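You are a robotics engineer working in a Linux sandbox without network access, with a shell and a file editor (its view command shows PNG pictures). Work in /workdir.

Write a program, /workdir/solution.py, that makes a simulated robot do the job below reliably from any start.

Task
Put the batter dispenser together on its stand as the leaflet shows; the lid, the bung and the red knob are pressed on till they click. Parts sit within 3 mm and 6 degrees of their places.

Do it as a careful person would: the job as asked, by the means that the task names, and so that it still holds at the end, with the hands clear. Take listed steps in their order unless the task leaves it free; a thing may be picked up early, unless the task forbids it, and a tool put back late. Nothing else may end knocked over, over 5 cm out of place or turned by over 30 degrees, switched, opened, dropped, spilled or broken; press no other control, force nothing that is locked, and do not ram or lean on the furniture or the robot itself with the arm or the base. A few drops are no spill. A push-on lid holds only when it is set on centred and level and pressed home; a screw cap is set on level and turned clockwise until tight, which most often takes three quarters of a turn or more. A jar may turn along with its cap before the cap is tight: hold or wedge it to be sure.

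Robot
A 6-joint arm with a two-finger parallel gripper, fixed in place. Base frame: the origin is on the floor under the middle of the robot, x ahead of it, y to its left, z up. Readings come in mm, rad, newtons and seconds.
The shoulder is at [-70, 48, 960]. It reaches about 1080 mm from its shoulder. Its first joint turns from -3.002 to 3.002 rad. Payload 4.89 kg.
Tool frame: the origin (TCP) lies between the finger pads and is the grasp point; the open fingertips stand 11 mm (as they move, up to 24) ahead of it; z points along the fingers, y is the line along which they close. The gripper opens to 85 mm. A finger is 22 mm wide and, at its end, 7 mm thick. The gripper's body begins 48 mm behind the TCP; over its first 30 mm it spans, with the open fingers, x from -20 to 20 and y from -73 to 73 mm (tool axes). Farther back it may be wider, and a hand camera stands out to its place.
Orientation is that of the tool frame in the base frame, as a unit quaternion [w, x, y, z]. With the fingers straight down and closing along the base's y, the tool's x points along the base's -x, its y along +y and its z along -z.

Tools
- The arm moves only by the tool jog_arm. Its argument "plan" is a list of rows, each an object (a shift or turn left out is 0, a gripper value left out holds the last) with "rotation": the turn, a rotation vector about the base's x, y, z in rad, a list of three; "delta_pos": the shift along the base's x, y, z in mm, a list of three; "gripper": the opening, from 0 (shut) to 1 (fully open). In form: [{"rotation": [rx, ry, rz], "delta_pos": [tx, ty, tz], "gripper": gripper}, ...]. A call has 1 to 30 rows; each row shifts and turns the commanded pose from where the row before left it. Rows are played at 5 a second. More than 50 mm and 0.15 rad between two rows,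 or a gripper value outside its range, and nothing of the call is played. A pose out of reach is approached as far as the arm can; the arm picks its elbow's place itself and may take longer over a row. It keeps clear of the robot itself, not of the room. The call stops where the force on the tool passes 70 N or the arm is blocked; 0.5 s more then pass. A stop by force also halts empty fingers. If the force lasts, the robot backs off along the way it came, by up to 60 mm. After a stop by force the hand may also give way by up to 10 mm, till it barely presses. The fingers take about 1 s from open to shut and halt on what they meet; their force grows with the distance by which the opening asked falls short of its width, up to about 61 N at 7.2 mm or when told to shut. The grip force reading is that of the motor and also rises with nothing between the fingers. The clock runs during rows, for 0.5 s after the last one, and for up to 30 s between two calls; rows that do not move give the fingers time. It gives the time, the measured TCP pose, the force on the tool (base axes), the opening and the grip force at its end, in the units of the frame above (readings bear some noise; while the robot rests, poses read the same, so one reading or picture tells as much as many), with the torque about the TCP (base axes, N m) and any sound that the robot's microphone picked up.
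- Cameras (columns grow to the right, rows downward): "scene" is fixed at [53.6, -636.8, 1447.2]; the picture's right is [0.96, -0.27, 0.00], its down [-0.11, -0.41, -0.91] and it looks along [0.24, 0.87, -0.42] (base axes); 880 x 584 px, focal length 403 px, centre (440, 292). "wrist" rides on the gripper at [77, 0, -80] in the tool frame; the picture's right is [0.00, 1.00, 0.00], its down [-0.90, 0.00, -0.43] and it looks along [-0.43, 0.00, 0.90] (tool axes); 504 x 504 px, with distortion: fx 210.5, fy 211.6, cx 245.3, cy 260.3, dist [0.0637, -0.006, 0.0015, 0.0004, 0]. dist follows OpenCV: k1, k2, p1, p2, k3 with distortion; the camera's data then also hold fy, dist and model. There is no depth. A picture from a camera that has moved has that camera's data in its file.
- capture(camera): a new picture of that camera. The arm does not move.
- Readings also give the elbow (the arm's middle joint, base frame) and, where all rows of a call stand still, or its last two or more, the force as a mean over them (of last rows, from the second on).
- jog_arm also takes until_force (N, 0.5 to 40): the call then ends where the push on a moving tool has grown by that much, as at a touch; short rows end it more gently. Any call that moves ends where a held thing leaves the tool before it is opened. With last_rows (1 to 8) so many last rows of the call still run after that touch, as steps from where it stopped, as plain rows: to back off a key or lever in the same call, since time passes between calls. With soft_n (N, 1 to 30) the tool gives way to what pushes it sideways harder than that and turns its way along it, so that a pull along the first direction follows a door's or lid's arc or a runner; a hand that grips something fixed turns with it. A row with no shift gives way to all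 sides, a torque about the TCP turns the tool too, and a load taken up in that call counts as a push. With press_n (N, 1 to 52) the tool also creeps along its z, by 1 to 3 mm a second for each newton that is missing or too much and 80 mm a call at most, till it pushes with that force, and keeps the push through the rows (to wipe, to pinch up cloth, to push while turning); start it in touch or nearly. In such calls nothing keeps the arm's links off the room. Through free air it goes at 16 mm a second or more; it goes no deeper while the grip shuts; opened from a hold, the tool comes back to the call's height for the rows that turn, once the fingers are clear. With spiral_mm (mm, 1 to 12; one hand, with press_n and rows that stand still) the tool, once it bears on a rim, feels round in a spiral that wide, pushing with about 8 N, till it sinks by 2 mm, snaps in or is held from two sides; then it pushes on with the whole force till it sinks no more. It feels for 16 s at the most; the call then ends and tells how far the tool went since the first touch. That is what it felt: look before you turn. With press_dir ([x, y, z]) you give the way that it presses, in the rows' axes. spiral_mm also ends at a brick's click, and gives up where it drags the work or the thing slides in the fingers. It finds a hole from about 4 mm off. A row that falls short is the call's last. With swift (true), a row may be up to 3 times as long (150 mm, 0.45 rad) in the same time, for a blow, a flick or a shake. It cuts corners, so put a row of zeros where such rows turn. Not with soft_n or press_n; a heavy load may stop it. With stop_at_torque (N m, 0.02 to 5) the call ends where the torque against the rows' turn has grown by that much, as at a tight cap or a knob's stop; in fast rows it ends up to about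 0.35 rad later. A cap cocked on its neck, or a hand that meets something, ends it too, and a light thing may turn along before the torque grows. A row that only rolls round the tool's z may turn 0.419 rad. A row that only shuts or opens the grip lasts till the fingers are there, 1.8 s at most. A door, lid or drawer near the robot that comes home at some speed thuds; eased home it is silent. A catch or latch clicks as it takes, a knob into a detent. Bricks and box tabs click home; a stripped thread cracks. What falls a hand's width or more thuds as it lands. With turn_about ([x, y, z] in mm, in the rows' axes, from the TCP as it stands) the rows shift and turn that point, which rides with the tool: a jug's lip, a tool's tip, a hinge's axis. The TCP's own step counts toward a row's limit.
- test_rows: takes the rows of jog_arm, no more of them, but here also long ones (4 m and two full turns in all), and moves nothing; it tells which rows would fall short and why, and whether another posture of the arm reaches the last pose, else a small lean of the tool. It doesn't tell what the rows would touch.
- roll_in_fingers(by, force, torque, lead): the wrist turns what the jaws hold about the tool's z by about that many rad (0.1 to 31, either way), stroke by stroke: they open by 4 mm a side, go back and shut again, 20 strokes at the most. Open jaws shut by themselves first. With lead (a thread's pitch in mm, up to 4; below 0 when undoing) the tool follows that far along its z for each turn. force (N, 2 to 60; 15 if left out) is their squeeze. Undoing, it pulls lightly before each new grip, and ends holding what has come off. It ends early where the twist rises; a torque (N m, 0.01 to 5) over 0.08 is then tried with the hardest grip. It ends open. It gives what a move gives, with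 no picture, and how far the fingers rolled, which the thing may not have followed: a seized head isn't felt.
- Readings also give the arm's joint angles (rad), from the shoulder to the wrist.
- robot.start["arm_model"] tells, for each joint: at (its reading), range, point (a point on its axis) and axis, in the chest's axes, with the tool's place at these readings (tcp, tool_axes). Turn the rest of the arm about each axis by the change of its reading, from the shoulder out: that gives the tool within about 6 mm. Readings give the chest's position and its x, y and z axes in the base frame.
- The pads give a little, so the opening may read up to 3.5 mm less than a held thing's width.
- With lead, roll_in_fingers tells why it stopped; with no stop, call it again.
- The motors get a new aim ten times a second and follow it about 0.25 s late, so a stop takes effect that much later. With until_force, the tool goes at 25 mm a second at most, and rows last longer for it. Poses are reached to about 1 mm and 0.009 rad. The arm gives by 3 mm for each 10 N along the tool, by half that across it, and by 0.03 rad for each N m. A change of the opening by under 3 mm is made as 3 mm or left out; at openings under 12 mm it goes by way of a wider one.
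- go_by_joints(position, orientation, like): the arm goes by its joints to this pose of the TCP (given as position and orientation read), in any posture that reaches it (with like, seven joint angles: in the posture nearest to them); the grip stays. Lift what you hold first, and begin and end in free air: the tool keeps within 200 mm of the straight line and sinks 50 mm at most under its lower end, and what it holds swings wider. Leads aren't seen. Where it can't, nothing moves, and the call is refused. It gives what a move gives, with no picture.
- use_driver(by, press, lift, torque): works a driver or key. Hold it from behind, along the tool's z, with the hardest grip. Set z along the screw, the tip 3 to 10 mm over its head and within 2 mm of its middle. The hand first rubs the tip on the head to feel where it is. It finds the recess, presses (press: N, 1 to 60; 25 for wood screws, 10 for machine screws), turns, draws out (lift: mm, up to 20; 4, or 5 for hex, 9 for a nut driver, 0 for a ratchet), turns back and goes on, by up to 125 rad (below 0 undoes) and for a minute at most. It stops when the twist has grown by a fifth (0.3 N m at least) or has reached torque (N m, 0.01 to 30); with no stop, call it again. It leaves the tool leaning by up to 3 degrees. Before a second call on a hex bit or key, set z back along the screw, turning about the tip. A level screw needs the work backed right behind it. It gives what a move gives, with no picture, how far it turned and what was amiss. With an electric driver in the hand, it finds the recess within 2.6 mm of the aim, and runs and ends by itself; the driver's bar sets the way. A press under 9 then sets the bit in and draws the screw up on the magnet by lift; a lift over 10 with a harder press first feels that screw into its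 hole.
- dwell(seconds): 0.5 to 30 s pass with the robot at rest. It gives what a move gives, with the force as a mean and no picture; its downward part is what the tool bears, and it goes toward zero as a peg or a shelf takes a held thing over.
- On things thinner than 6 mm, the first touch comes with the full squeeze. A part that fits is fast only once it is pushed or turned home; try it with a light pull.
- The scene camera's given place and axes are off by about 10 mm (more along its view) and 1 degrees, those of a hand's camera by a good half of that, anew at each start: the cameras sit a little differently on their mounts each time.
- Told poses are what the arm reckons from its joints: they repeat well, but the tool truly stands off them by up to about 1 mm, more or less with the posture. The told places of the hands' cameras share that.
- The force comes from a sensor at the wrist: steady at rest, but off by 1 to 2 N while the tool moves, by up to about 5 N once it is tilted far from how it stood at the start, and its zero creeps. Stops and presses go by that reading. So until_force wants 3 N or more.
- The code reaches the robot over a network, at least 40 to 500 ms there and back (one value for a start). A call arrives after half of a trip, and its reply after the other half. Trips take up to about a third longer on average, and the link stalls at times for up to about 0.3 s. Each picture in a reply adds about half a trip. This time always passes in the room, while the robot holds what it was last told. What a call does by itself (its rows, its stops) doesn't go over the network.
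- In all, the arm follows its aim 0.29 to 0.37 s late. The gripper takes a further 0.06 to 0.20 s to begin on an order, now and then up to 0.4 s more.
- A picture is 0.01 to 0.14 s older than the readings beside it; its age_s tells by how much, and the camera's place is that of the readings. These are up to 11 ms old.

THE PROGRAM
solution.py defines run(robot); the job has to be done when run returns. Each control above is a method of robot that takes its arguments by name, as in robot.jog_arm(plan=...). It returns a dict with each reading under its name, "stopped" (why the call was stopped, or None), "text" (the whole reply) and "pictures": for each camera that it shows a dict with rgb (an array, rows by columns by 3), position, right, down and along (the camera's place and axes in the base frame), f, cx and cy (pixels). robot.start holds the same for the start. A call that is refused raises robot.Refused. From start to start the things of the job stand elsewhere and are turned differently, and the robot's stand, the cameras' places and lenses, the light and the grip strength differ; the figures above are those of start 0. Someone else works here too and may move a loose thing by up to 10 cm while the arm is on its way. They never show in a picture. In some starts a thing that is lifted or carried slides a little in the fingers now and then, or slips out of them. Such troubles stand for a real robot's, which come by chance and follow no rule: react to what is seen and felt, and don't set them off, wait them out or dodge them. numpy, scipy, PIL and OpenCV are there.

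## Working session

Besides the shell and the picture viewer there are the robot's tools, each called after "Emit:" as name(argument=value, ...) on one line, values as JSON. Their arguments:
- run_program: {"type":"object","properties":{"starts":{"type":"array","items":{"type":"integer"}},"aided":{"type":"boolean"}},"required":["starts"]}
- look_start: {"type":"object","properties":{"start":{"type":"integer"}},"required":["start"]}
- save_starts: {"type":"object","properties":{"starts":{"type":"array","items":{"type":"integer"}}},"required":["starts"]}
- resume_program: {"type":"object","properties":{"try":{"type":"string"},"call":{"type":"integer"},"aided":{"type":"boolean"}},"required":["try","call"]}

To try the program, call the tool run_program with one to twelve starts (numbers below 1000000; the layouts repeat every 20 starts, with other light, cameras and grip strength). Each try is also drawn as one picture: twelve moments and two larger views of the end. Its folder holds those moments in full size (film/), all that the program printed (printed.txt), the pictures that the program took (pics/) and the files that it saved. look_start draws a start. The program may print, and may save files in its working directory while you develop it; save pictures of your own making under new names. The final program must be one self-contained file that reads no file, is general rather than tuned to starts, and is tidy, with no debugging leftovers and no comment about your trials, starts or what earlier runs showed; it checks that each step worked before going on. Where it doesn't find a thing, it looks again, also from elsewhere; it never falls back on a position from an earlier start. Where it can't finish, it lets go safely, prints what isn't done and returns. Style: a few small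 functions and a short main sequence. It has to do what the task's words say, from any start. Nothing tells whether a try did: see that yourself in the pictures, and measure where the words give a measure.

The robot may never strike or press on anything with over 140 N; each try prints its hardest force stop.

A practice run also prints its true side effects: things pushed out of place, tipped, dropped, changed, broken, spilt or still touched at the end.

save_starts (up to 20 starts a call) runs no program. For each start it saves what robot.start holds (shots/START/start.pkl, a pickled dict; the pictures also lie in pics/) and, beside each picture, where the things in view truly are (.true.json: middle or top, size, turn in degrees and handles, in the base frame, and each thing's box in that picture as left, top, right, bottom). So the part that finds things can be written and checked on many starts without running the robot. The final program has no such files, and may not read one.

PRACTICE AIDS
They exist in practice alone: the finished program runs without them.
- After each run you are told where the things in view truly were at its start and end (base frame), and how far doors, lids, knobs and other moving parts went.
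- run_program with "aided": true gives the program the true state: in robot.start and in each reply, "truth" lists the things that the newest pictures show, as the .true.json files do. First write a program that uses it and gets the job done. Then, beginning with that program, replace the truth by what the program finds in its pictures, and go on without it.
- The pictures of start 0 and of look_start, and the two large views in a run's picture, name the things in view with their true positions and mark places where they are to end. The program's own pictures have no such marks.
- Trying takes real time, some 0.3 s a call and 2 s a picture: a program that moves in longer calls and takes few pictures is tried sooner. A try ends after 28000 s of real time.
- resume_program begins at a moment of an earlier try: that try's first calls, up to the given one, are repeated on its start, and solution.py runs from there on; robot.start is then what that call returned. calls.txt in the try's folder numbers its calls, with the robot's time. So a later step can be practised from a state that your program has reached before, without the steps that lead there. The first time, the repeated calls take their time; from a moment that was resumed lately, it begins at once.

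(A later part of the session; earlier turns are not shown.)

```bash
cd /workdir && sed -n 420,900p solution.py
```

```text
        if len(points):
            some = slice(None, None, 1 + len(points) // 90)
            sigma = max(1, round(0.6 * step * view.lens['f'] / norm(shape.centre(T) - view.camera[:3, 3])))
            nx, ny = normals[some].T
            field = sample(view.field(sigma), view.project(points[some] + offsets[:, None]))
            score += (field * np.c_[nx * nx - ny * ny, 2 * nx * ny]).sum(2).mean(1) * len(points)
            count += len(points)
    return score.max() / count, pose(offsets[score.argmax()]) @ T


def scan_spring(starts, views, scene, offsets):
    """For each of some poses of the spring, the shifted copy that best covers wire, with a score."""
    cover = wire_cover(starts[0], views, scene)
    scores = [cover(apply(T, COIL) + offsets[:, None]) for T in starts]
    return [(score.max(), pose(offsets[score.argmax()]) @ T) for score, T in zip(scores, starts)]


PLACES = np.stack(np.meshgrid(np.arange(-40, 1120, 4.0), np.arange(-40, 1120, 4.0), [BENCH]), -1)[:, :, 0]


def plan_view(colour, views, scene, places, area):
    """A map of a colour over an area of some places, as the views agree on it."""
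    maps = np.array([sample(view.colours[colour], view.project(places)) for view in views])
    hit = area & (maps.max(0) > 0.3)
    seen = np.array([view.sees(places[hit], scene, 2) for view in views])
    cover = np.zeros(hit.shape, np.float32)
    cover[hit] = (maps[:, hit] * seen).sum(0) / (seen.sum(0) + 0.7)
    return cover


# ---------------------------------------------------------------- searching

FIXED = (STAND, RACK, BOARD, LEAFLET)
FAIR, SURE = 0.42, 0.58   # the merits at which a fit is believed, and at which a search ends early
# Slack for the fits: how far a pose may be off along and about x, y and z.
LEVEL, LOOSE, LYING = (20, 20, 0.5, 0.1, 0.1, 8), (10, 10, 10, 6, 6, 20), (4, 4, 1, 1, 1, 8)
WITH_MOUNT = (20, 20, 1.5, 0.1, 0.1, 8, 8, 8, 8, 0.7, 0.7, 0.7)
TIGHT, IN_HAND = (1, 1, 0.3, 0.5, 0.5, 0.5), (0.6, 0.3, 1.2, 0.5, 1, 1)
# The size of each thing's patch of colour, and its height above the surface that it rests on.
CUES = {STAND: (65, 15), RACK: (70, 7), BOARD: (70, 7), LEAFLET: (70, 110), HOPPER: (30, 55), ROD: (7, 20),
        SPRING: (7, 11), LID: (22, 8), BUNG: (7, 11), BAR: (9, 10), KNOB: (8, 12)}


def floor(spots, scene):
    """How far above the bench a thing rests at each of some spots on it."""
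    fixed = {shape: T for shape, T in scene.items() if shape in FIXED}
    return np.max([height * (distance(spots + Z * (height - 4), fixed, 1) < 0) for height in (8, 15)], 0)


def likely_spots(shape, views, scene, area, level):
    """Where the views agree on a patch of a shape's colour and size that no known thing accounts for."""
    size, height = CUES[shape]
    ground = PLACES + Z * np.maximum(level, floor(PLACES, scene) * (shape not in FIXED))[..., None]
    hollow = [('dark', 110, 3)] if shape is HOPPER else []
    for colour, height, count in hollow + [(shape.colour, height, 12 if hollow else 5)]:
        cover = blur(plan_view(colour, views, scene, ground + Z * height, area), size / 4)
        (yy, xy), (_, xx) = (np.gradient(d) for d in np.gradient(cover))
        patches = 0.03 * cover - (size / 4) ** 2 * (xx + yy + 0.7 * np.hypot(xx - yy, 2 * xy))
        for _ in range(count):
            best = np.unravel_index(patches.argmax(), patches.shape)
            if patches[best] > 0.02:
                yield PLACES[best] + Z * level, ground[best] + Z * height
            patches[near(PLACES[best], 2 * size + 8)] = 0


def near(point, radius):
    return norm(PLACES[..., :2] - point[:2], axis=-1) < radius


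def best_of(results):
    """The best of some pairs of a pose and its merit."""
    return max(results, key=lambda result: result[1])


def share_seen(shape, T, views, scene):
    """How much of a shape lies in the best of some views with nothing else in front of it."""
    return max(view.sees(apply(T, shape.skin[::15]), without(scene, shape)).mean() for view in views)


def refit(shape, T, views, scene, windows=(4, 2.5, 1.5, 1.2)):
    """Fits a shape and rates the result by its edges and its colour."""
    T, met = fit(shape, T, views, scene, LEVEL if shape in FIXED else LYING if shape is SPRING else LOOSE, windows)
    points = apply(T, shape.coloured)
    shares = [sample(view.colours[shape.colour], view.project(points)[None])[0][view.sees(points, {**scene, shape: T})]
              for view in views]
    share = np.concatenate(shares + [[0]]).mean()
    return T, met * min(1, 0.4 + 2 * share)


def orient_knob(T, views, scene):
    """The knob's outline hardly tells its ends apart: every posture is tried, and its hole has to show dark."""
    def merit(T, total):
        rings = apply(T, np.array([[heading(45 * k) * r for k in range(8)] for r in (1.2, 3, 7)]))
        for view in views:
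            facing = ramp(T[:3, 2] @ unit(T[:3, 3] - view.camera[:3, 3]), 0.15, 0.5)
            if facing and view.sees(T[None, :3, 3], without(scene, KNOB))[0]:
                red = sample(view.image, view.project(rings))[..., 0]
                total += 0.3 * facing * (0.9 - min(1, np.percentile(red[:2], 25) / (np.median(red[2]) + 1)))
        return total

    starts = [pose(KNOB.centre(T)) @ posture @ pose(-KNOB.middle) for posture in KNOB.postures]
    return max((refit(KNOB, start, views, scene) for start in starts), key=lambda result: merit(*result))[0]


def align_leaflet(T, views, scene):
    """The leaflet's long lower edge fits at many places: it is slid along that until its sides fit too."""
    starts = [T @ pose(Y * shift) for shift in range(-160, 161, 16)]
    return best_of(refit(LEAFLET, start, views, scene, (8, 4, 2.5, 1.5)) for start in starts)[0]


def search(shape, views, scene, area, level=0):
    """Tries a shape in all its postures at the likeliest spots on a level. Gives the best pose and its merit."""
    size, step = CUES[shape][0], float(np.clip(norm(shape.half) / 13, 2.5, 9))
    grid = step * np.arange(-round(1.5 * size / step), round(1.5 * size / step) + 1)
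    offsets = np.array(list(product(grid, grid, (0,) if shape in (*FIXED, SPRING) else (0, 7, 14))))
    scene, found = without(scene, shape), [(None, 0.0)]
    for view in views if shape is SPRING else ():
        view.mark_wire(scene)
    for spot, patch in likely_spots(shape, views, scene, area, level):
        around = patch + np.r_[np.eye(3), -np.eye(3)] * size
        best = sorted(views, key=lambda v: norm(v.camera[:3, 3] - spot) / (0.1 + v.sees(around, scene).mean()))[:4]
        starts = [shape.resting(posture, spot) for posture in shape.postures]
        if shape is ROD:
            starts = [pose((spot - apply(T, VALVE)) * [1, 1, 0]) @ T for T in starts]
        if shape is SPRING:
            guesses = scan_spring(starts, best, scene, offsets + floor(spot + offsets, scene)[:, None] * Z)
        else:
            guesses = [scan(shape, T, best, offsets, step) for T in starts]
        for _, T in sorted(guesses, key=lambda guess: -guess[0])[:4]:
            found.append(refit(shape, T, best, scene, (2 * step ** 0.8, 4, 2.5, 1.5, 1.2)))
        if max(merit for _, merit in found) > SURE:
            break
    return best_of(found)


# ---------------------------------------------------------------- the arm

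CAMERA = Shape('camera', [block(64, 101, -20, 20, -118, -78), block(30, 70, -18, 18, -128, -100),
                          block(-57, -30, -16, 16, -122, -80)], 4)
TABLE = Shape('bench', [block(-900, 900, -900, 900, -40, 0)], 200)
NEIGHBOURS = Shape('neighbours', [block(500, 900, -250, 600, 0, 270), block(-900, -500, -250, 600, 0, 270)], 200)
DOWN, GIVE = turn(Y * 180), 0.015
HOME = pose(BASE) @ turn(Z * 50) @ pose([520, 0, 1100]) @ DOWN


def posture_for(tool, give=0):
    """The joint angles (rad) for a tool pose and points along the wrist and forearm; None if out of reach.

    Poses are chosen well inside the arm's range. With give, the ways between them may come nearer to its ends.
    """
    x, _, z = tool[:3, :3].T
    wrist = tool[:3, 3] - 242 * z
    w = wrist - BASE - 960 * Z
    q1 = np.arctan2(w[1], w[0]) - np.arcsin(134 / max(np.hypot(w[0], w[1]), 134))
    out = np.array([np.cos(q1), np.sin(q1), 0])
    side = np.cross(Z, out)
    link = unit(np.cross(z, side))
    ahead, up = (w - 100 * link) @ out, (w - 100 * link)[2]
    cosine = (ahead ** 2 + up ** 2 - 425 ** 2 - 392 ** 2) / (2 * 425 * 392)
    q6 = np.arctan2(x @ np.cross(link, z), -x @ link)
    if not -0.8 - give < cosine < 0.97 + give or abs(q6) > 2.9 + 8 * give or abs(z @ side) > 0.92 + give:
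        return None
    q3 = np.arccos(cosine)
    q2 = np.arctan2(ahead, up) - np.arctan2(392 * np.sin(q3), 425 + 392 * cosine)
    end, forearm = wrist - 100 * link - 134 * side, out * np.sin(q2 + q3) + Z * np.cos(q2 + q3)
    links = [wrist, wrist - 50 * link, *np.linspace(wrist - 100 * link, end, 3),
             *(end - np.outer((60, 120, 180), forearm))]
    return np.array([q1, np.arctan2(-link[2], link @ out), np.arccos(z @ side), q6]), np.array(links)


def leg(start, end, mm=22, degrees=4):
    """Poses along a straight move. The wrist's joints turn evenly, so that none passes its stop."""
    a, b = posture_for(start, GIVE), posture_for(end, GIVE)
    if a and b and abs(a[0] - b[0]).max() > 0.5:
        count = int(max(np.degrees(abs(a[0] - b[0])).sum() / degrees, norm(end[:3, 3] - start[:3, 3]) / mm)) + 1
        turns = [turn(Z * q1) @ turn(Y * q4) @ turn(X * (90 - q5)) @ turn(-Z * q6) @ DOWN
                 for q1, q4, q5, q6 in np.degrees(np.linspace(a[0], b[0], count + 1))]
    else:
        count = int(max(norm(turn_between(start, end)) / degrees, norm(end[:3, 3] - start[:3, 3]) / mm)) + 1
        turns = [turn(t * turn_between(start, end)) @ start for t in np.linspace(0, 1, count + 1)]
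    return [pose(p, R[:3, :3]) for p, R in zip(np.linspace(start[:3, 3], end[:3, 3], count + 1), turns)]


@lru_cache(maxsize=None)
def hull(gap):
    """Points on the hand and camera, each with the room it needs: little at the fingertips, more behind."""
    skin = hand(gap).skin
    points = np.vstack([skin[skin[:, 2] > -15], skin[skin[:, 2] <= -15][::3], CAMERA.skin[::2]])
    return points, 0.7 + np.clip(0.06 * (fingertip(gap) - 5 - points[:, 2]), 0, 8)


def room(tool, gap, scene, load=np.zeros((0, 3)), give=0):
    """The least spare room of hand, arm and load at a tool pose, up to 12; negative if there is none."""
    if not (posture := posture_for(tool, give)):
        return -99
    points, needs = hull(round(gap))
    spare = distance(apply(tool, np.vstack([points, load])), scene, 22) - np.r_[needs, np.full(len(load), -1.5)]
    return min(12, spare.min(), distance(posture[1], scene, 75).min() - 62)


def clear(tools, *hand_and_scene, margin=0):
    return all(room(tool, *hand_and_scene) >= margin for tool in tools)


def raised(tool, height):
    """A pose lifted to a height, and drawn towards the robot if the reach asks for that."""
    tool = pose(Z * max(0, height - tool[2, 3])) @ tool
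    shifted = (pose(unit(BASE - tool[:3, 3] * [1, 1, 0]) * back) @ tool for back in range(0, 200, 10))
    return next((T for T in shifted if posture_for(T)), tool)


def route(start, end, gaps, scene, load):
    """Corner poses of the lowest clear way from start to end: up and across at one opening, down at another."""
    webs = [np.linspace(-Y, Y, 20) * gap / 2 + Z * fingertip(gap) for gap in gaps]
    before, after = ((gap, scene, np.vstack([load, web]), GIVE) for gap, web in zip(gaps, webs))
    for wanted, height in product((10, 3, 0, -1.5), range(800, 1201, 40)):
        first, last = min(wanted, room(start, *before) - 1.5), min(wanted, room(end, *after) - 1.5)
        up, over = raised(start, height), raised(end, height)
        across = leg(up, over) + leg(pose(Z * -20) @ up, pose(Z * -20) @ over)[1:]
        if (clear(across, *before, margin=max(0, min(first, last))) and clear(leg(start, up), *before, margin=first)
                and clear(leg(over, end), *after, margin=max(-1.5, last))):
            return up, over, end
    raise Trouble('no clear way')


def low_way(start, end, short, gap, scene, load):
    """Poses that keep a load just over the boards, where a fall is short, till it is near the end or hemmed in."""
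    def fine(tool):
        return norm((end - tool)[:2, 3]) >= short and clear(leg(tool, raised(tool, 1040)), gap, scene, load, margin=7)

    tools = leg(start, pose([*end[:2, 3], start[2, 3]], end[:3, :3]), 16, 6)
    bottoms = np.array([apply(tool, load)[:, 2].min() for tool in tools]) - scene[BOARD][2, 3] - 8
    ways = [takewhile(fine, (pose(Z * lift) @ tool for tool, lift in zip(tools, max(height, bottoms[0]) - bottoms)))
            for height in (10, 30, 50)]
    return max(map(list, ways), key=len)


class Arm:
    """The robot's controls, with its latest readings."""

    def __init__(self, robot):
        self.robot, self.mount, self.clicks = robot, np.eye(4), 0
        self.note(robot.start)
        picture = robot.start['pictures']['wrist']
        self.eye = inv(self.tool) @ View(picture, self.tool, self.gap, self.mount).told

    def note(self, reading):
        w, x, y, z = reading['orientation']
        self.tool = pose(reading['position'], Rotation.from_quat([x, y, z, w]).as_matrix())
        self.gap, self.force = reading['finger_gap'], np.array(reading['wrist_force'])
        self.stopped, self.roll = reading.get('stopped'), reading['joint angles'][-1]
        self.clicks += any(sound in str(reading.get('heard')) for sound in ('snap', 'click'))

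    def follow(self, poses, **options):
        """Goes through some poses, a row for each. Tells whether it got there without a stop."""
        rows = [{'delta_pos': (b - a)[:3, 3].tolist(), 'rotation': np.radians(turn_between(a, b)).tolist()}
                for a, b in zip([self.tool, *poses], [*poses, poses[-1]])]
        for first in range(0, len(rows), 30):
            self.note(self.robot.jog_arm(plan=rows[first:first + 30], **options))
            if self.stopped:
                return False
        return True

    def move(self, goal, mm=35, **options):
        return self.follow(leg(self.tool, goal, mm, 8)[1:], **options)

    def is_at(self, goal, mm, degrees):
        return norm((goal - self.tool)[:3, 3]) < mm and norm(turn_between(self.tool, goal)) < degrees

    def set_gap(self, gap):
        self.note(self.robot.jog_arm(plan=[{'gripper': gap / 85}, {'delta_pos': [0, 0, 0]}]))

    def press(self):
        """Presses down harder and harder until something clicks, and eases off again. Tells whether it clicked."""
        clicks = self.clicks
        for _ in range(9):
            if self.clicks > clicks or self.force[2] > 50 or not self.move(pose(Z * -5) @ self.tool, 2):
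                break
        for _ in range(4):
            if self.force[2] > 4:
                self.move(pose(Z * 0.4 * (self.force[2] - 2)) @ self.tool, 4)
        return self.clicks > clicks

    def look(self):
        return View(self.robot.capture(camera='wrist')['pictures']['wrist'], self.tool, self.gap, self.mount)


# ---------------------------------------------------------------- planning

def viewpoints(target, size, eye, scene, bounds, count):
    """Tool poses from which the camera sees a spot well from different sides."""
    around = target + size * np.array([Z, X, -X, Y, -Y]) * 0.4
    chosen, around = [], around[distance(around, scene, 5) > 1]
    for side in np.linspace(0, 360, count, endpoint=False) + bearing(BASE - target) + 180 / count * (1 - count % 2):
        options = product((45, 62, 76, 30), (0, 50, 110), (0, 20, -20, 40, -40))
        for rise, further, aside in sorted(options, key=lambda o: abs(o[0] - 47) + o[1] / 3 + abs(o[2]) / 2):
            sight = pose(target) @ turn(Z * (side + aside)) @ turn(Y * (90 - rise)) @ pose(Z * (140 + size + further))
            tool = sight @ turn(Y * 188) @ turn(Z * -90) @ inv(eye)
            hidden = [shape.hides(apply(inv(T), around), (inv(T) @ sight)[:3, 3], -0.5) for shape, T in scene.items()]
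            if np.any(hidden, 0).sum() < 2 and clear(leg(tool, raised(tool, 1000)), 85, {**scene, **bounds}, margin=10):
                chosen.append(tool)
                break
    return sorted(chosen, key=lambda tool: posture_for(tool)[0][3])


PLAY = 14   # how much wider than a part the fingers open
LEANS = (0, 8, -8, 16, -16, 24, -24, 30, -30, 36, -36, 41, -41, 45, -45, 50, -50, 56, -56)
FLIPS = {SPRING: pose(Z * 43) @ turn(Y * 180), BAR: pose(Z * 14) @ turn(X * 180)}
SPINS = {LID: (0,), BAR: (0, 180)}
# The places where a part is gripped: (point between the pads, width there, how far the fingertips pass it).
HOLDS = {HOPPER: [((0, 51, 121), 3, 10), ((0, -51, 121), 3, 10), ((0, 0, 10), 16, 8)],
         ROD: [((0, 0, z), 8, 11) for z in (171, 140, 120, 100, 60)],
         SPRING: [((0, 0, 38), 16, 7), ((0, 0, 30), 16, 5)], LID: [((0, 0, 23), 27, 10)],
         BUNG: [((0, 0, 18), 16, 6), ((0, 0, 21), 16, 4), ((0, 0, 8.5), 27, 5)],
         BAR: [((x, 0, 8), 20, 6) for x in (0, 14, -14, 26, -26)], KNOB: [((0, 0, 13), 28, 6)]}
# How far over its seat a part is brought, and the most that the tool may lean there.
ENTRIES = {HOPPER: (50, 57), ROD: (60, 57), SPRING: (108, 27), LID: (68, 27), BUNG: (22, 27), BAR: (36, 42),
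           KNOB: (24, 18)}
# The postures in which a toppled part may be set down on its way to standing upright.
STEPS = {HOPPER: np.outer((99,), Y), SPRING: np.outer((0, 8), Y), LID: np.outer((0,), Y),
         BUNG: np.outer((0, 15, 54, 111), Y), BAR: np.outer((0, 48, -48), X), KNOB: np.outer((0, 15, 78, 99), Y)}


@dataclass
class Grasp:
    cost: float
    tool: np.ndarray        # the tool's pose when the fingers shut
    part: np.ndarray        # the part's pose at that moment
    width: float
    opening: float = 0
    hover: np.ndarray = None

    @property
    def held(self):
        return inv(self.tool) @ self.part


def like_poses(shape, T):
    """Poses that cannot be told from a part's pose, each tilted about its own y axis if the part is round."""
    poses = [P for P in (T, T @ FLIPS[shape]) if tilt(P) < 100] if shape in FLIPS else [T]
    if shape in SPINS:
        return poses
    return [pose(P[:3, 3]) @ turn(Z * bearing(P[:3, 2])) @ turn(Y * tilt(P)) @ turn(Z * spin)
            for P in poses for spin in range(0, 360, 30 if tilt(P) > 160 else 360)]


def between_pads(shape, T, tip, reach):
    """From where to where along the closing line a part lies between pads whose tips are at a pose."""
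    x, y, z = apply(inv(tip) @ T, shape.skin).T
    y = y[(abs(x) < 11) & (abs(y) < reach) & (z < 0)]
    return (y.min(), y.max()) if y.size else (0, 0)


def grasps(shape, T):
    """Ways to take a part by its holds, with the tool leaning about the line along which the fingers close."""
    for part in like_poses(shape, T):
        sides = range(0, 360, 15) if tilt(part) < 25 or shape is HOPPER else (0, 15, 165, 180, 195, 345)
        sides = (0, 180) if shape is BAR else sides
        for (rank, (point, width, depth)), side, degrees in product(enumerate(HOLDS[shape]), sides, LEANS):
            hold = part @ turn(Z * side) @ pose(point)
            centred = hold @ turn(Y * (np.degrees(np.arctan2(hold[2, 0], hold[2, 2])) + degrees)) @ DOWN
            filler_hidden = abs(side - 180) / 3 if shape is LID else 0
            for aside, deep in ((0, depth), (0, 3.5), (3.5, 4), (6.5, 3.5))[:4 if abs(degrees) > 20 else 2]:
                tip = centred @ pose([aside * np.sign(centred[2, 0]), 0, deep])
                if shape is not BUNG or abs(np.ptp(between_pads(shape, part, tip, 20)) - width) < 1.5:
                    cost = lean(tip) ** 2 / 25 + 6 * rank + 3 * (aside + depth - deep) + filler_hidden
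                    yield Grasp(cost, tip @ pose(Z * -fingertip(width)), part, width)


def squared(T, tool, pivot):
    """The bar's pose once the pads have turned it into line with them."""
    across = max([*T.T[1:3, :3], *-T.T[1:3, :3]], key=lambda face: face @ tool[:3, 1])
    return nudged(T, pivot, np.r_[0, 0, 0, Rotation.align_vectors(tool[:3, 1], across)[0].as_rotvec(degrees=True)])


def rough_grasps(shape, T):
    """Ways to take a small part that are good enough to bring it into the open."""
    spots = {BAR: np.outer((0, 14, -14, 26, -26), X), SPRING: np.outer((0, 14, -14), Z)}.get(shape, np.zeros((1, 3)))
    sides = [side for side in range(0, 360, 15) if shape is not BAR or abs(heading(side)[1]) < 0.6]
    upright = turn(Z * bearing(T[:3, 0 if shape is BAR else 2]))
    depths = (4, 1.5, -3) if shape is BAR and tilt(T) > 50 else (4, 1.5)
    for spot, side, pitch, roll in product(spots, sides, (*LEANS, 63, -63, 70, -70), (0, 12, -12, 22, -22)):
        pivot = pose(apply(T, shape.middle + spot))
        centred = pivot @ upright @ turn(Z * side) @ turn(Y * pitch) @ turn(X * roll) @ DOWN
        whole = np.ptp(between_pads(shape, T, centred @ pose(Z * 8), 60))
        end_on = shape is SPRING and not spot.any() and abs(centred[:3, 1] @ T[:3, 2]) > 0.97
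        if (whole < 33 or end_on) and posture_for(centred):
            part = squared(T, centred, pivot) if shape is BAR else T
            for aside, deep in product((0, 7, -7), depths):
                low, high = between_pads(shape, T, centred @ pose([aside, 0, deep]), 60)
                if high - low > whole - 1.5 and (swing := norm(turn_between(T, part))) < 33:
                    cost = pitch ** 2 / 25 + 2 * abs(roll) + 3 * swing + 4 * whole
                    cost += 5 * (abs(aside) - deep) + norm(spot)
                    yield Grasp(cost, centred @ pose([aside, (low + high) / 2, deep - fingertip(whole)]), part, whole)


def approach(grasp, shape, scene):
    """Finds an opening and a hover pose from which the hand can come in, shut and lift; else bars the grasp."""
    others, load = without(scene, shape), apply(grasp.held, shape.skin[::3])
    ways = (45 * Z, -45 * grasp.tool[:3, 2], -110 * grasp.tool[:3, 2])
    for spare, way in product((PLAY, 9, 5), ways) if room(grasp.tool, grasp.width, others) >= 0 else ():
        opening, hover = grasp.width + spare, pose(way) @ grasp.tool
        if room(grasp.tool, opening, scene) >= 0:
            path = leg(grasp.tool, hover, 8)[1:] + leg(hover, raised(hover, 1000))[1:]
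            if clear(path, opening, scene) and clear(path, grasp.width, others, load):
                grasp.opening, grasp.hover, grasp.cost = opening, hover, grasp.cost + 6 * (PLAY - spare)
                return
    grasp.cost = np.inf


def best_move(shape, options, goals, rise, most, scene):
    """The cheapest grasp that also lets a part down at one of some like goals: (grasp, tool pose there).

    At the goal the tool may lean by most degrees, and needs rise mm of clear way above it.
    """
    best, others = (np.inf, None), without(scene, shape)
    options = [(grasp, goals[0] @ inv(grasp.held)) for grasp in options]
    options = [(grasp, lean(tool) ** 2 / 25) for grasp, tool in options if lean(tool) < most
               and apply(tool, hull(round(grasp.width + PLAY))[0])[:, 2].min() > scene[BOARD][2, 3] + 8.7]
    for grasp, extra in sorted(options, key=lambda entry: entry[0].cost + entry[1]):
        if grasp.cost + extra < best[0] and not grasp.opening:
            approach(grasp, shape, scene)
        if grasp.cost + extra < best[0]:
            tools = [tool for goal in goals if posture_for(tool := goal @ inv(grasp.held))]
            for tool in sorted(tools, key=lambda tool: abs(posture_for(tool)[0][3])):
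                way_out = leg(tool, pose(Z * rise) @ tool)
                if room(tool, grasp.width, others) >= 0 and clear(way_out, grasp.width + PLAY, others):
                    best = grasp.cost + extra, (grasp, tool)
                    break
    return best[1]


def free_spots(scene, point, count=3):
    """The spots on the boards that have most room round them, and are far from the edges and near to a point."""
    grid = np.array(list(product(range(-70, 71, 10), range(-100, 101, 10), [8.5])), float)
    spots = np.vstack([apply(scene[board], grid) for board in (BOARD, RACK)])
    outlying = np.tile(norm(grid[:, :2] - np.clip(grid[:, :2], -40, (40, 70)), axis=1), 2)
    space = np.minimum(space_round(spots, scene), 80) - 0.5 * outlying - 0.1 * norm(spots - point, axis=1)
    for _ in range(count):
        yield (spot := spots[space.argmax()])
        space[norm(spots - spot, axis=1) < 50] = -np.inf


def plan(shape, seat, scene, ahead=True):
    """Gives a grasp, the tool's pose at the far end and whether that is the part's seat; None if there is no way.

    A part that cannot go straight to its seat is turned further upright or brought into the open,
    to a place from which the job can go on.
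    """
    T, others = like_poses(shape, scene[shape])[0], without(scene, shape)
    proper, seats = list(grasps(shape, T)), [seat @ turn(Z * spin) for spin in SPINS.get(shape, range(0, 360, 15))]
    if (tilt(T) < 25 or shape in (HOPPER, ROD)) and (move := best_move(shape, proper, seats, *ENTRIES[shape], scene)):
        return *move, True
    steps = [turn(step) for step in STEPS.get(shape, ()) if 20 < tilt(T) - norm(step) < 93]
    same = pose(axes=settled(shape, T)[:3, :3])
    if shape is BAR and tilt(T) > 50:
        proper = [grasp for grasp in rough_grasps(shape, T) if grasp.width < 16.5]
    for options, posture in [(proper, step) for step in steps] + ahead * [(proper, same), (None, same)]:
        options = list(rough_grasps(shape, T)) if options is None else options
        goals = [shape.resting(turn(Z * yaw) @ posture, spot)
                 for spot in free_spots(others, T[:3, 3]) for yaw in range(0, 360, 30)]
        goals = [goal for goal in goals if distance(apply(goal, shape.skin) + Z * 9, others, 9).min() > 8]
        while goals and (move := best_move(shape, options, goals, 45, 75, scene)):
            after = move[1] @ move[0].held
            if not ahead or plan(shape, seat, {**scene, shape: settled(shape, after)}, False):
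                return *move, False
            goals = [goal for goal in goals if norm(turn_between(goal, after)) > 1]


def space_round(spots, scene):
    """How far some spots are from what stands up near them, the more so from tall things, and from the end of reach."""
    standing = np.vstack([apply(T, shape.skin) for shape, T in without(scene, TABLE, NEIGHBOURS).items()])
    standing = standing[standing[:, 2] > scene[BOARD][2, 3] + 12][::4]
    space = norm((spots[:, None] - standing)[..., :2], axis=2) - 0.4 * np.minimum(standing[:, 2] - BENCH, 150)
    return np.minimum(space.min(1), 850 - norm((spots - BASE)[:, :2], axis=1))


def strokes(shape, scene):
    """Ways to slide a part towards more room, the best first: (point to touch, direction, length).

    A small part is pushed at its middle. The bar is drawn by a point on its top, and the rest of it trails.
```

```bash
cd /workdir && sed -n 900,1400p solution.py
```

```text
    A small part is pushed at its middle. The bar is drawn by a point on its top, and the rest of it trails.
    """
    T, others, found = scene[shape], without(scene, shape), []
    skin, centre = apply(T, shape.skin), shape.centre(T)
    for along in (0, 30, -30) if shape is BAR else (0,):
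        point = centre + T[:3, 0] * along
        lead = skin[norm(skin - point, axis=1) < (16 if shape is BAR else 99)] + Z * 3
        point[2] = lead[:, 2].max() - 3 if shape is BAR else point[2] - 2
        tight = min(0, distance(lead, others, 5).min()) - 1
        for way in map(heading, range(0, 360, 15)):
            if way @ (point - centre) > -12:
                free = [distance(lead + way * run, others, 5).min() > tight for run in range(5, 151, 5)]
                run = 5 * np.argmin(free + [False])
                found += [(point, way, length) for length in {run, run * 2 // 3, run // 3} if length >= 20]
    now, *then = space_round(np.array([centre, *(point + way * length for point, way, length in found)]), others)
    return [found[k] for k in np.argsort(then)[::-1] if now + 5 < then[k] and now < 40]


def slide(shape, scene):
    """Tool poses by which the shut fingers slide a part that cannot be gripped into the open; None if they cannot."""
    alone, others, fingers = {shape: scene[shape]}, without(scene, shape), hand(0).skin[hand(0).skin[:, 2] > 0]
    leans = sorted(product((0, 15, -15, 30, -30, 45, -45, 56, -56, 64, 70), (0, 15, -15, 30, -30)), key=norm)
    postures = [turn(Z * yaw) @ turn(Y * pitch) @ turn(X * roll) @ DOWN
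                for pitch, roll in leans for yaw in range(0, 360, 15)]
    for (point, way, length), posture in product(strokes(shape, scene), postures):
        tips = apply(posture, fingers)
        touch = pose(point - tips[tips[:, 2] < tips[:, 2].min() + 1.5].mean(0)) @ posture
        if room(touch, 0, others) < 0:
            continue
        starts = (pose((Z if shape is BAR else -way) * back) @ touch for back in range(4, 60, 2))
        if (start := next((tool for tool in starts if room(tool, 0, alone) > 2), None)) is None:
            continue
        end = pose(way * (length + 4)) @ (touch if shape is BAR else start)
        for out in (45 * Z, -110 * start[:3, 2]):
            hover, away = pose(out) @ start, pose(out) @ end
            if (clear(leg(start, end, 8) + leg(end, away, 8) + leg(away, raised(away, 1000)), 0, others)
                    and clear(leg(start, hover, 8) + leg(hover, raised(hover, 1000)), 0, scene)):
                return hover, start, way * (length + 4), out


def settled(shape, T):
    """The pose in which a part comes to rest when it is let go: upright unless it is tilted far."""
    spot = np.r_[shape.centre(T)[:2], apply(T, shape.skin)[:, 2].min()]
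    return shape.resting(turn(Z * bearing(T[:3, 0])), spot) if tilt(T) < 50 else T


# ---------------------------------------------------------------- the job

ORDER = (HOPPER, ROD, SPRING, LID, BUNG, BAR, KNOB)
CLICKS, ROLLING = (LID, BUNG, KNOB), (SPRING, BUNG, KNOB)
# Each part's seat: the thing that centres it, the point of that thing, and the height above the bench.
SEATS = {HOPPER: (STAND, (0, -12, 160), 66), ROD: (HOPPER, (0, 0, 20), 67), SPRING: (ROD, (0, 0, 182), 151),
         LID: (HOPPER, (0, 0, 129), 189), BUNG: (LID, (34, 0, 13), 196), BAR: (LID, (0, 0, 33), 222),
         KNOB: (LID, (0, 0, 33), 236)}
# Survey poses: bearing and distance from the base, height, turn of the hand, outward lean.
SURVEY = ((76, 660, 1060, 0, 0), (64, 680, 1060, 70, 0), (50, 560, 1050, 0, 28), (50, 640, 1060, 0, 0),
          (36, 680, 1060, -70, 0), (20, 640, 1060, 0, 0))


class Job:
    def __init__(self, robot):
        self.arm, self.scene, self.done = Arm(robot), {}, []
        self.bounds, self.area = {TABLE: pose([500, 500, BENCH])}, near(BASE, 1150)
        self.ruled_out = {shape: ~self.area for shape in CUES}
        self.part = self.gripped = self.held = self.clicked = None
        self.variations = cycle([(0, 0, 0), (-7, 50, 60), (7, 100, -60)])

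    # ---- moving

    def travel(self, goal, gap=None):
        """Takes the hand, with what it holds, to a pose by a clear way. The last leg stops at a touch."""
        arm, scene, gap = self.arm, {**self.scene, **self.bounds}, self.arm.gap if gap is None else gap
        load = apply(self.held, self.part.skin[::3]) if self.part else np.zeros((0, 3))
        try:
            corners = route(arm.tool, goal, (arm.gap, gap), scene, load)
        except Trouble:
            corners = route(arm.tool, HOME, (arm.gap, arm.gap), scene, load)
            corners += route(HOME, goal, (arm.gap, gap), scene, load)
        for corner in corners:
            if corner is goal and abs(gap - arm.gap) > 1 and not self.part:
                arm.set_gap(gap)
            guard = {'until_force': 8} if corner is goal else {}
            if not arm.is_at(corner, 3, 1.5) and not (arm.move(corner, **guard) and arm.is_at(corner, 8, 4)):
                raise Trouble(f'the arm stopped on its way ({arm.stopped})')

    def settle(self, goal):
        """Takes out what is left of the error in the hand's pose."""
        if not self.arm.is_at(goal, 0.4, 0.4):
            self.arm.move(goal, 5, until_force=8)

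    # ---- finding things

    def survey(self):
        """Pictures of the whole work area, from other places than the last time."""
        views, (aside, further, twist) = [], next(self.variations)
        for side, out, height, roll, outward in SURVEY:
            self.travel(pose(BASE) @ turn(Z * (side + aside)) @ pose([out + further, 0, height]) @ turn(Y * -outward)
                        @ turn(Z * (roll + twist)) @ DOWN, 85)
            views.append(self.arm.look())
        return views

    def look_at(self, shape, T, count=4):
        """Close pictures of a thing from all round, or from further off if it is hemmed in."""
        top = max(45, apply(T, shape.skin)[:, 2].max() - BENCH)
        bounds = {**self.bounds, TABLE: pose(Z * top) @ self.bounds[TABLE]}
        tools = viewpoints(shape.centre(T), norm(shape.half), self.arm.eye, without(self.scene, shape), bounds, count)
        views = []
        for tool in tools[::1 if self.arm.roll < 0 else -1]:
            self.travel(tool, 85)
            views.append(self.arm.look())
        return views if len(views) > 1 else views + self.survey()

    def seek(self, shape, views, area):
        """Searches an area of the bench, and the dispenser too if a part may have fallen on it."""
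        results = [search(shape, views, self.scene, area)]
        if results[0][1] < SURE and self.gripped is not None and shape is ORDER[len(self.done)]:
            for level in {SEATS[shape][2], min(SEATS[shape][2], SEATS[BUNG][2])}:
                results.append(search(shape, views, self.scene, area & near(self.seat(HOPPER)[:3, 3], 60), level))
        return best_of(results)

    def spot(self, shape, views, enough=0.25):
        """Looks for a thing in some pictures of the work area. Tells whether it is there."""
        T, merit = self.seek(shape, views, self.area & ~self.ruled_out[shape])
        if merit > enough:
            self.scene[shape] = T
        return merit > enough

    def find(self, shape, views, enough=0.3):
        """Looks for a thing in some pictures of the work area, and in fresh ones if it is not in those."""
        for _ in range(4):
            if views and self.spot(shape, views, enough):
                return
            views += self.survey()
            if self.gripped is not None:
                views += self.look_at(STAND, self.scene[STAND])
        raise Hopeless(f'the {shape.name} was not found')

    def find_stand(self, views):
        """Finds the stand. Only once the camera's mount is fitted with it does it show whether it is the stand."""
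        for _ in range(3):
            self.find(STAND, views, 0.15)
            self.calibrate(views)
            if self.calibrate(views) > FAIR:
                return
            del self.scene[STAND]
            self.arm.mount = np.eye(4)
            views[:] = self.survey()
        raise Hopeless('the stand was not found')

    def take_stock(self):
        """Finds everything on the bench."""
        scene, views = self.scene, []
        self.arm.move(raised(self.arm.tool, 1060))
        self.find_stand(views)
        wood = np.argwhere(blur(plan_view('wood', views, {}, PLACES, self.area), 2) > 0.4)[:, ::-1].astype(np.int32)
        self.area = cv2.fillConvexPoly(np.zeros(self.area.shape, np.uint8), cv2.convexHull(wood), 1) > 0
        self.area &= near(scene[STAND][:3, 3], 490)
        self.find(LEAFLET, views)
        scene[LEAFLET] = align_leaflet(scene[LEAFLET], views, scene)
        self.area &= distance(PLACES, {LEAFLET: scene[LEAFLET] @ pose(Z * 200)}, 300) > 215
        for shape in (HOPPER, ROD):
            self.find(shape, views)
        self.calibrate(views + self.look_at(STAND, scene[STAND]))
        for shape in (RACK, BOARD):
            self.find(shape, views, FAIR)
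        for shape in (HOPPER, ROD, LID, KNOB, BAR, BUNG, SPRING):
            self.spot(shape, views)
        self.bounds[NEIGHBOURS] = pose(scene[STAND][:3, 3]) @ turn(Z * bearing((scene[BOARD] - scene[RACK])[:3, 3]))

    def calibrate(self, views):
        """Fits the stand and the camera's mount together, each way round of the foot. Gives the fit's merit."""
        results, ring = [], self.seat(HOPPER)
        for spin in (0, 90, 180, 270):
            for view in views:
                view.camera = view.told @ self.arm.mount
            start = nudged(self.scene[STAND], ring, [0, 0, 0, 0, 0, spin])
            T, met = fit(STAND, start, views, self.scene, WITH_MOUNT, (9, 7, 5, 4, 4, 2.5, 1.5, 1.2))
            results.append((met, T, inv(views[0].told) @ views[0].camera))
        met, self.scene[STAND], self.arm.mount = max(results, key=lambda result: result[0])
        self.bounds[TABLE] = pose(self.scene[STAND][:3, 3])
        for view in views:
            view.camera = view.told @ self.arm.mount
        return met

    def review(self):
        """Looks over the whole bench again after a mishap, as anything loose may have moved."""
        views, scene = self.survey(), self.scene
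        if fit(STAND, scene[STAND], views, scene, TIGHT)[1] < FAIR:
            on_stand = {shape: inv(scene[STAND]) @ scene.pop(shape) for shape in self.done}
            self.spot(STAND, views, 0.2)
            self.calibrate(views + self.look_at(STAND, scene[STAND]))
            scene.update({shape: scene[STAND] @ T for shape, T in on_stand.items()})
        for shape in (RACK, BOARD, *ORDER[len(self.done):]):
            if shape not in scene or fit(shape, scene[shape], views, scene, TIGHT)[1] < FAIR:
                self.spot(shape, views, FAIR if shape in FIXED else 0.25)

    def check_others(self, shape, views):
        """Follows up the things close to a part that are in plain view but not where they were."""
        centre = shape.centre(self.scene[shape])
        for other, T in without(self.scene, shape, STAND, LEAFLET, *self.done).items():
            if distance(centre[None], {other: T}, 120)[0] < 120 and share_seen(other, T, views, self.scene) > 0.6:
                if fit(other, T, views, self.scene, TIGHT)[1] < 0.25:
                    T, merit = search(other, views, self.scene, self.area & near(other.centre(T), 130))
                    if merit > FAIR:
                        self.scene[other] = T

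    def locate(self, shape):
        """Gets a part's exact pose from close pictures, following it if it has been moved."""
        self.ruled_out[shape][:], doubted = False, False
        for _ in range(8):
            if shape not in self.scene:
                self.find(shape, [], 0.25)
            guess = self.scene[shape]
            views = self.look_at(shape, guess, 5 if doubted else 4)
            T, merit = best_of([self.seek(shape, views, self.area & near(shape.centre(guess), 130)),
                                refit(shape, guess, views, self.scene)])
            if doubted := 0.3 < merit < FAIR and not doubted:
                self.scene[shape] = T
            elif merit < FAIR:
                del self.scene[shape]
                self.ruled_out[shape] |= near(shape.centre(guess), 20)
            else:
                T = orient_knob(T, views, self.scene) if shape is KNOB else T
                self.scene[shape] = settled(shape, T) if shape in (BUNG, KNOB) and tilt(T) < 6 else T
                self.check_others(shape, views)
                if norm(shape.centre(T) - shape.centre(guess)) < 35:
                    return
        raise Hopeless(f'the {shape.name} was not found')

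    # ---- handling

    def seat(self, shape):
        """The pose in which a part belongs."""
        carrier, point, height = SEATS[shape]
        x, y, _ = apply(self.scene[carrier], np.array(point))
        return pose([x, y, self.scene[STAND][2, 3] + height], self.scene[STAND][:3, :3])

    def pick(self, shape, grasp):
        arm = self.arm
        self.travel(grasp.hover, grasp.opening)
        self.settle(grasp.hover)
        empty = arm.force[2]
        T, met = fit(shape, self.scene[shape], [arm.look()], self.scene, TIGHT)
        if met < 0.25 or norm(shape.centre(T) - shape.centre(self.scene[shape])) > 2.5:
            raise Trouble(f'the {shape.name} is not where it was')
        if not arm.move(grasp.tool, 4, until_force=7) and not arm.is_at(grasp.tool, 2, 3):
            arm.move(grasp.hover, 10)
            raise Trouble(f'the fingers met something on the way to the {shape.name}')
        arm.set_gap(0)
        if not max(1, 0.6 * grasp.width - 1) < arm.gap < grasp.width + 4:
            arm.set_gap(grasp.opening)
            arm.move(grasp.hover, 10)
            raise Trouble(f'the fingers missed the {shape.name}')
        self.gripped = inv(arm.tool) @ grasp.part
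        self.gripped[1, 3] = grasp.held[1, 3]
        self.part, self.held = shape, self.gripped
        del self.scene[shape]
        if shape is HOPPER:
            self.ease_out(empty)
        open_above = norm((grasp.hover - grasp.tool)[:2, 3]) < 1
        arm.move(pose(Z * 9) @ arm.tool if shape in ROLLING and open_above else grasp.hover, 10)
        self.check_hold()

    def ease_out(self, empty):
        """Rocks the hopper out of the rack's ring, where it may stick. The load tells if the rack comes along."""
        arm = self.arm
        start, ring = arm.tool, pose(apply(arm.tool @ self.held, Z * 90))
        if norm(ring[:3, 3] - apply(self.scene[RACK], np.array([-5, 50, 100]))) > 20:
            return
        for degrees in (2, -2.5, 3, -3.5, 2, -3):
            rocking = [nudged(start, ring, [0, 0, 0.7 * k, *heading(90 * k) * degrees]) for k in range(1, 17)]
            arm.follow(rocking + [pose(Z * 13) @ start])
            if empty - arm.force[2] < 4.2:
                return
            arm.move(start, 5)
        self.release()
        raise Trouble('the hopper sticks in the rack')

    def check_hold(self):
        """Makes sure that the part is still in the fingers, and measures how a long one has slid and turned there."""
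        arm, shape = self.arm, self.part
        if arm.gap < 1:
            raise Trouble(f'the {shape.name} slipped out')
        if shape in ROLLING:
            return
        view, start = arm.look(), arm.tool @ self.gripped
        pads = arm.tool @ pose(Z * (fingertip(arm.gap) - 5))
        ways = [(np.eye(4), np.r_[-Z, 0, 0, 0], range(0, 15, 2)), (pads, np.r_[0, 0, 0, Y], (0, 3, -3, 6, -6)),
                (start, np.r_[0, 0, 0, Z], (0, 4, -4, 8, -8, 12, -12))]
        for pivot, way, amounts in ways[:3 if shape is LID else 2]:
            starts = [nudged(start, pivot, way * amount) for amount in amounts]
            fits = [fit_edges(shape, T, [view], {}, IN_HAND, (3, 2, 1.5, 1.2), arm.tool[:3, :3]) for T in starts]
            best = np.argmax([met - 0.006 * abs(amount) for (_, met), amount in zip(fits, amounts)])
            start, (T, met) = starts[best], fits[best]
        if met > 0.35:
            self.held = inv(arm.tool) @ T

    def release(self, rise=45):
        """Opens the fingers and draws the hand up."""
        arm = self.arm
        self.scene[self.part], self.part = arm.tool @ self.held, None
        arm.set_gap(arm.gap + PLAY)
        arm.move(pose(Z * rise) @ arm.tool, 15)

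    def keep_low(self, goal, short):
        """Carries the held part towards a pose as far as it can stay low. Tells whether it is over that pose."""
        arm, load = self.arm, apply(self.held, self.part.skin[::3])
        way = low_way(arm.tool, goal, short, arm.gap, {**self.scene, **self.bounds}, load)
        if way and not arm.follow(leg(arm.tool, way[0], 10)[1:] + way[1:]):
            raise Trouble(f'the arm stopped on its way ({arm.stopped})')
        return arm.is_at(pose(Z * (arm.tool - goal)[2, 3]) @ goal, 5, 3)

    def set_down(self, tool):
        """Puts the held part down on a board."""
        shape = self.part
        if not self.keep_low(tool, 0):
            self.travel(pose(Z * 45) @ tool)
        self.check_hold()
        lowest = apply(tool @ self.held, shape.skin)[:, 2].min() - self.scene[BOARD][2, 3] - 8
        self.arm.move(pose(Z * (8 - lowest)) @ tool, 10, until_force=6)
        self.arm.move(pose(Z * (-1.5 - lowest)) @ tool, 1.5, until_force=3.5)
        self.release()
        self.scene[shape] = settled(shape, self.scene[shape])

    def insert(self, shape, tool):
        """Brings the held part over its seat and puts it in, aiming a little to each side if it does not go."""
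        arm, rise = self.arm, ENTRIES[shape][0]
        self.keep_low(tool, 150)
        self.travel(pose(Z * rise) @ tool)
        for aside in (0 * X, X, -X, Y, -Y):
            self.check_hold()
            self.check_carrier(shape)
            tool = pose(1.2 * aside) @ aimed(shape, self.seat(shape), arm.tool @ self.held) @ inv(self.held)
            self.settle(pose(Z * rise) @ tool)
            if self.lower(shape, tool):
                return self.release(rise)
            arm.move(pose(Z * rise) @ tool, 10)
        raise Trouble(f'the {shape.name} does not go in')

    def check_carrier(self, shape):
        """Makes sure, from over its seat, that what is to take a part has not moved."""
        scene = {**self.scene, shape: self.arm.tool @ self.held}
        if fit(STAND, scene[STAND], [self.arm.look()], scene, TIGHT)[1] < 0.25:
            raise Trouble('the stand has moved')

    def lower(self, shape, tool):
        """Lowers the held part into its seat, and presses it if it is one that clicks. Tells whether it is home."""
        arm, clicks = self.arm, self.arm.clicks
        arm.move(pose(Z * (1 if shape is SPRING else -2)) @ tool, 3, until_force=5)
        short = (arm.tool - tool)[2, 3]
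        if shape not in CLICKS:
            return short < (25 if shape is SPRING else 3.5)
        if arm.clicks > clicks or (arm.gap > 1 and short < 17 and arm.press()):
            self.clicked = shape
        return self.clicked is shape

    def inspect(self, shape):
        """Measures a part that has been put in. Tells whether it sits in its place."""
        seat = aimed(shape, self.seat(shape), self.scene[shape])
        views = self.look_at(shape, seat, 3)
        T, met = fit_edges(shape, seat, views, self.scene, (2, 2, 2, 1.5, 1.5, 4), (4, 2.5, 1.5, 1.2))
        self.scene[shape] = T
        return met > 0.3 and norm(shape.centre(T) - shape.centre(seat)) < 3.5 and norm(turn_between(seat, T)) < 5

    def seems_in(self, shape):
        if shape in CLICKS:
            return self.clicked is shape
        return shape in self.scene and norm(shape.centre(self.scene[shape]) - shape.centre(self.seat(shape))) < 8

    def push_out(self, shape):
        """Slides a part into the open with the shut fingers."""
        if not (stroke := slide(shape, {**self.scene, **self.bounds})):
            raise Trouble(f'no way to take the {shape.name}')
        arm, (hover, start, shift, out) = self.arm, stroke
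        self.travel(hover, 0)
        if arm.move(start, 4, until_force=5):
            if shape is BAR:
                arm.move(pose(Z * -10) @ start, 1, until_force=3.5)
            arm.move(pose(shift) @ arm.tool, 4, until_force=8)
            self.scene[shape] = pose((arm.tool - start)[:3, 3] * [1, 1, 0]) @ self.scene[shape]
        arm.move(pose(out) @ arm.tool, 8, until_force=8)

    def carry(self, shape):
        """Takes a part to its seat, or one move nearer to that."""
        if not (move := plan(shape, self.seat(shape), {**self.scene, **self.bounds})):
            return self.push_out(shape)
        grasp, tool, final = move
        self.pick(shape, grasp)
        if final:
            self.insert(shape, tool)
        else:
            self.set_down(tool)

    def assemble(self, shape):
        """Gets one part into its place, starting afresh after each mishap."""
        upset, mishaps = False, 0
        for _ in range(14):
            try:
                self.empty_hand()
                if (inspected := self.seems_in(shape)) and (self.inspect(shape) or shape in CLICKS):
                    return self.done.append(shape)
                if upset:
                    self.review()
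                upset = False
                self.locate(shape)
                if inspected or not self.seems_in(shape):
                    self.carry(shape)
            except Trouble as trouble:
                print(trouble)
                upset, mishaps = True, mishaps + 1
                if mishaps > 5:
                    break
        raise Hopeless(f'the {shape.name} could not be put in')

    def empty_hand(self):
        """Sets down what the hand still holds on a free spot. What fell over its seat is looked for there first."""
        if not (shape := self.part):
            return
        T, scene = self.arm.tool @ self.held, {**self.scene, **self.bounds}
        if self.arm.gap < 1:
            if norm((T - self.seat(shape))[:2, 3]) < 30:
                self.scene[shape] = self.seat(shape)
            self.part = None
            return
        tools = (shape.resting(turn(Z * yaw) @ pose(axes=T[:3, :3]), spot) @ inv(self.held)
                 for spot in free_spots(scene, T[:3, 3], 6) for yaw in range(0, 360, 30))
        tool = next((tool for tool in tools if clear([tool, pose(Z * 45) @ tool], self.arm.gap + PLAY, scene)), None)
        if tool is None:
            raise Trouble(f'no free spot for the {shape.name}')
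        self.set_down(tool)

    def withdraw(self):
        """Leaves the hand empty and clear. With no way to a free spot, a part is put down where it is."""
        try:
            self.empty_hand()
        except Trouble:
            self.arm.move(pose(Z * (BENCH - self.arm.tool[2, 3])) @ self.arm.tool, 4, until_force=4)
            self.release()
        self.travel(raised(self.arm.tool, 1080))


def aimed(shape, seat, now):
    """The seat, spun to the one of its like poses that is nearest to the part's present pose."""
    likes = [seat @ turn(Z * spin) for spin in SPINS.get(shape, range(360))]
    likes += [T @ FLIPS[shape] for T in likes if shape in FLIPS]
    return min(likes, key=lambda T: -np.trace(T[:3, :3].T @ now[:3, :3]))


def run(robot):
    job = Job(robot)
    try:
        try:
            job.take_stock()
            for part in ORDER:
                job.assemble(part)
        finally:
            job.withdraw()
    except Exception as trouble:
        print(f'Stopped: {trouble!r}')
    left = [part.name for part in ORDER if part not in job.done]
    print('Not in place: ' + ', '.join(left) if left else 'The dispenser is put together.')
```

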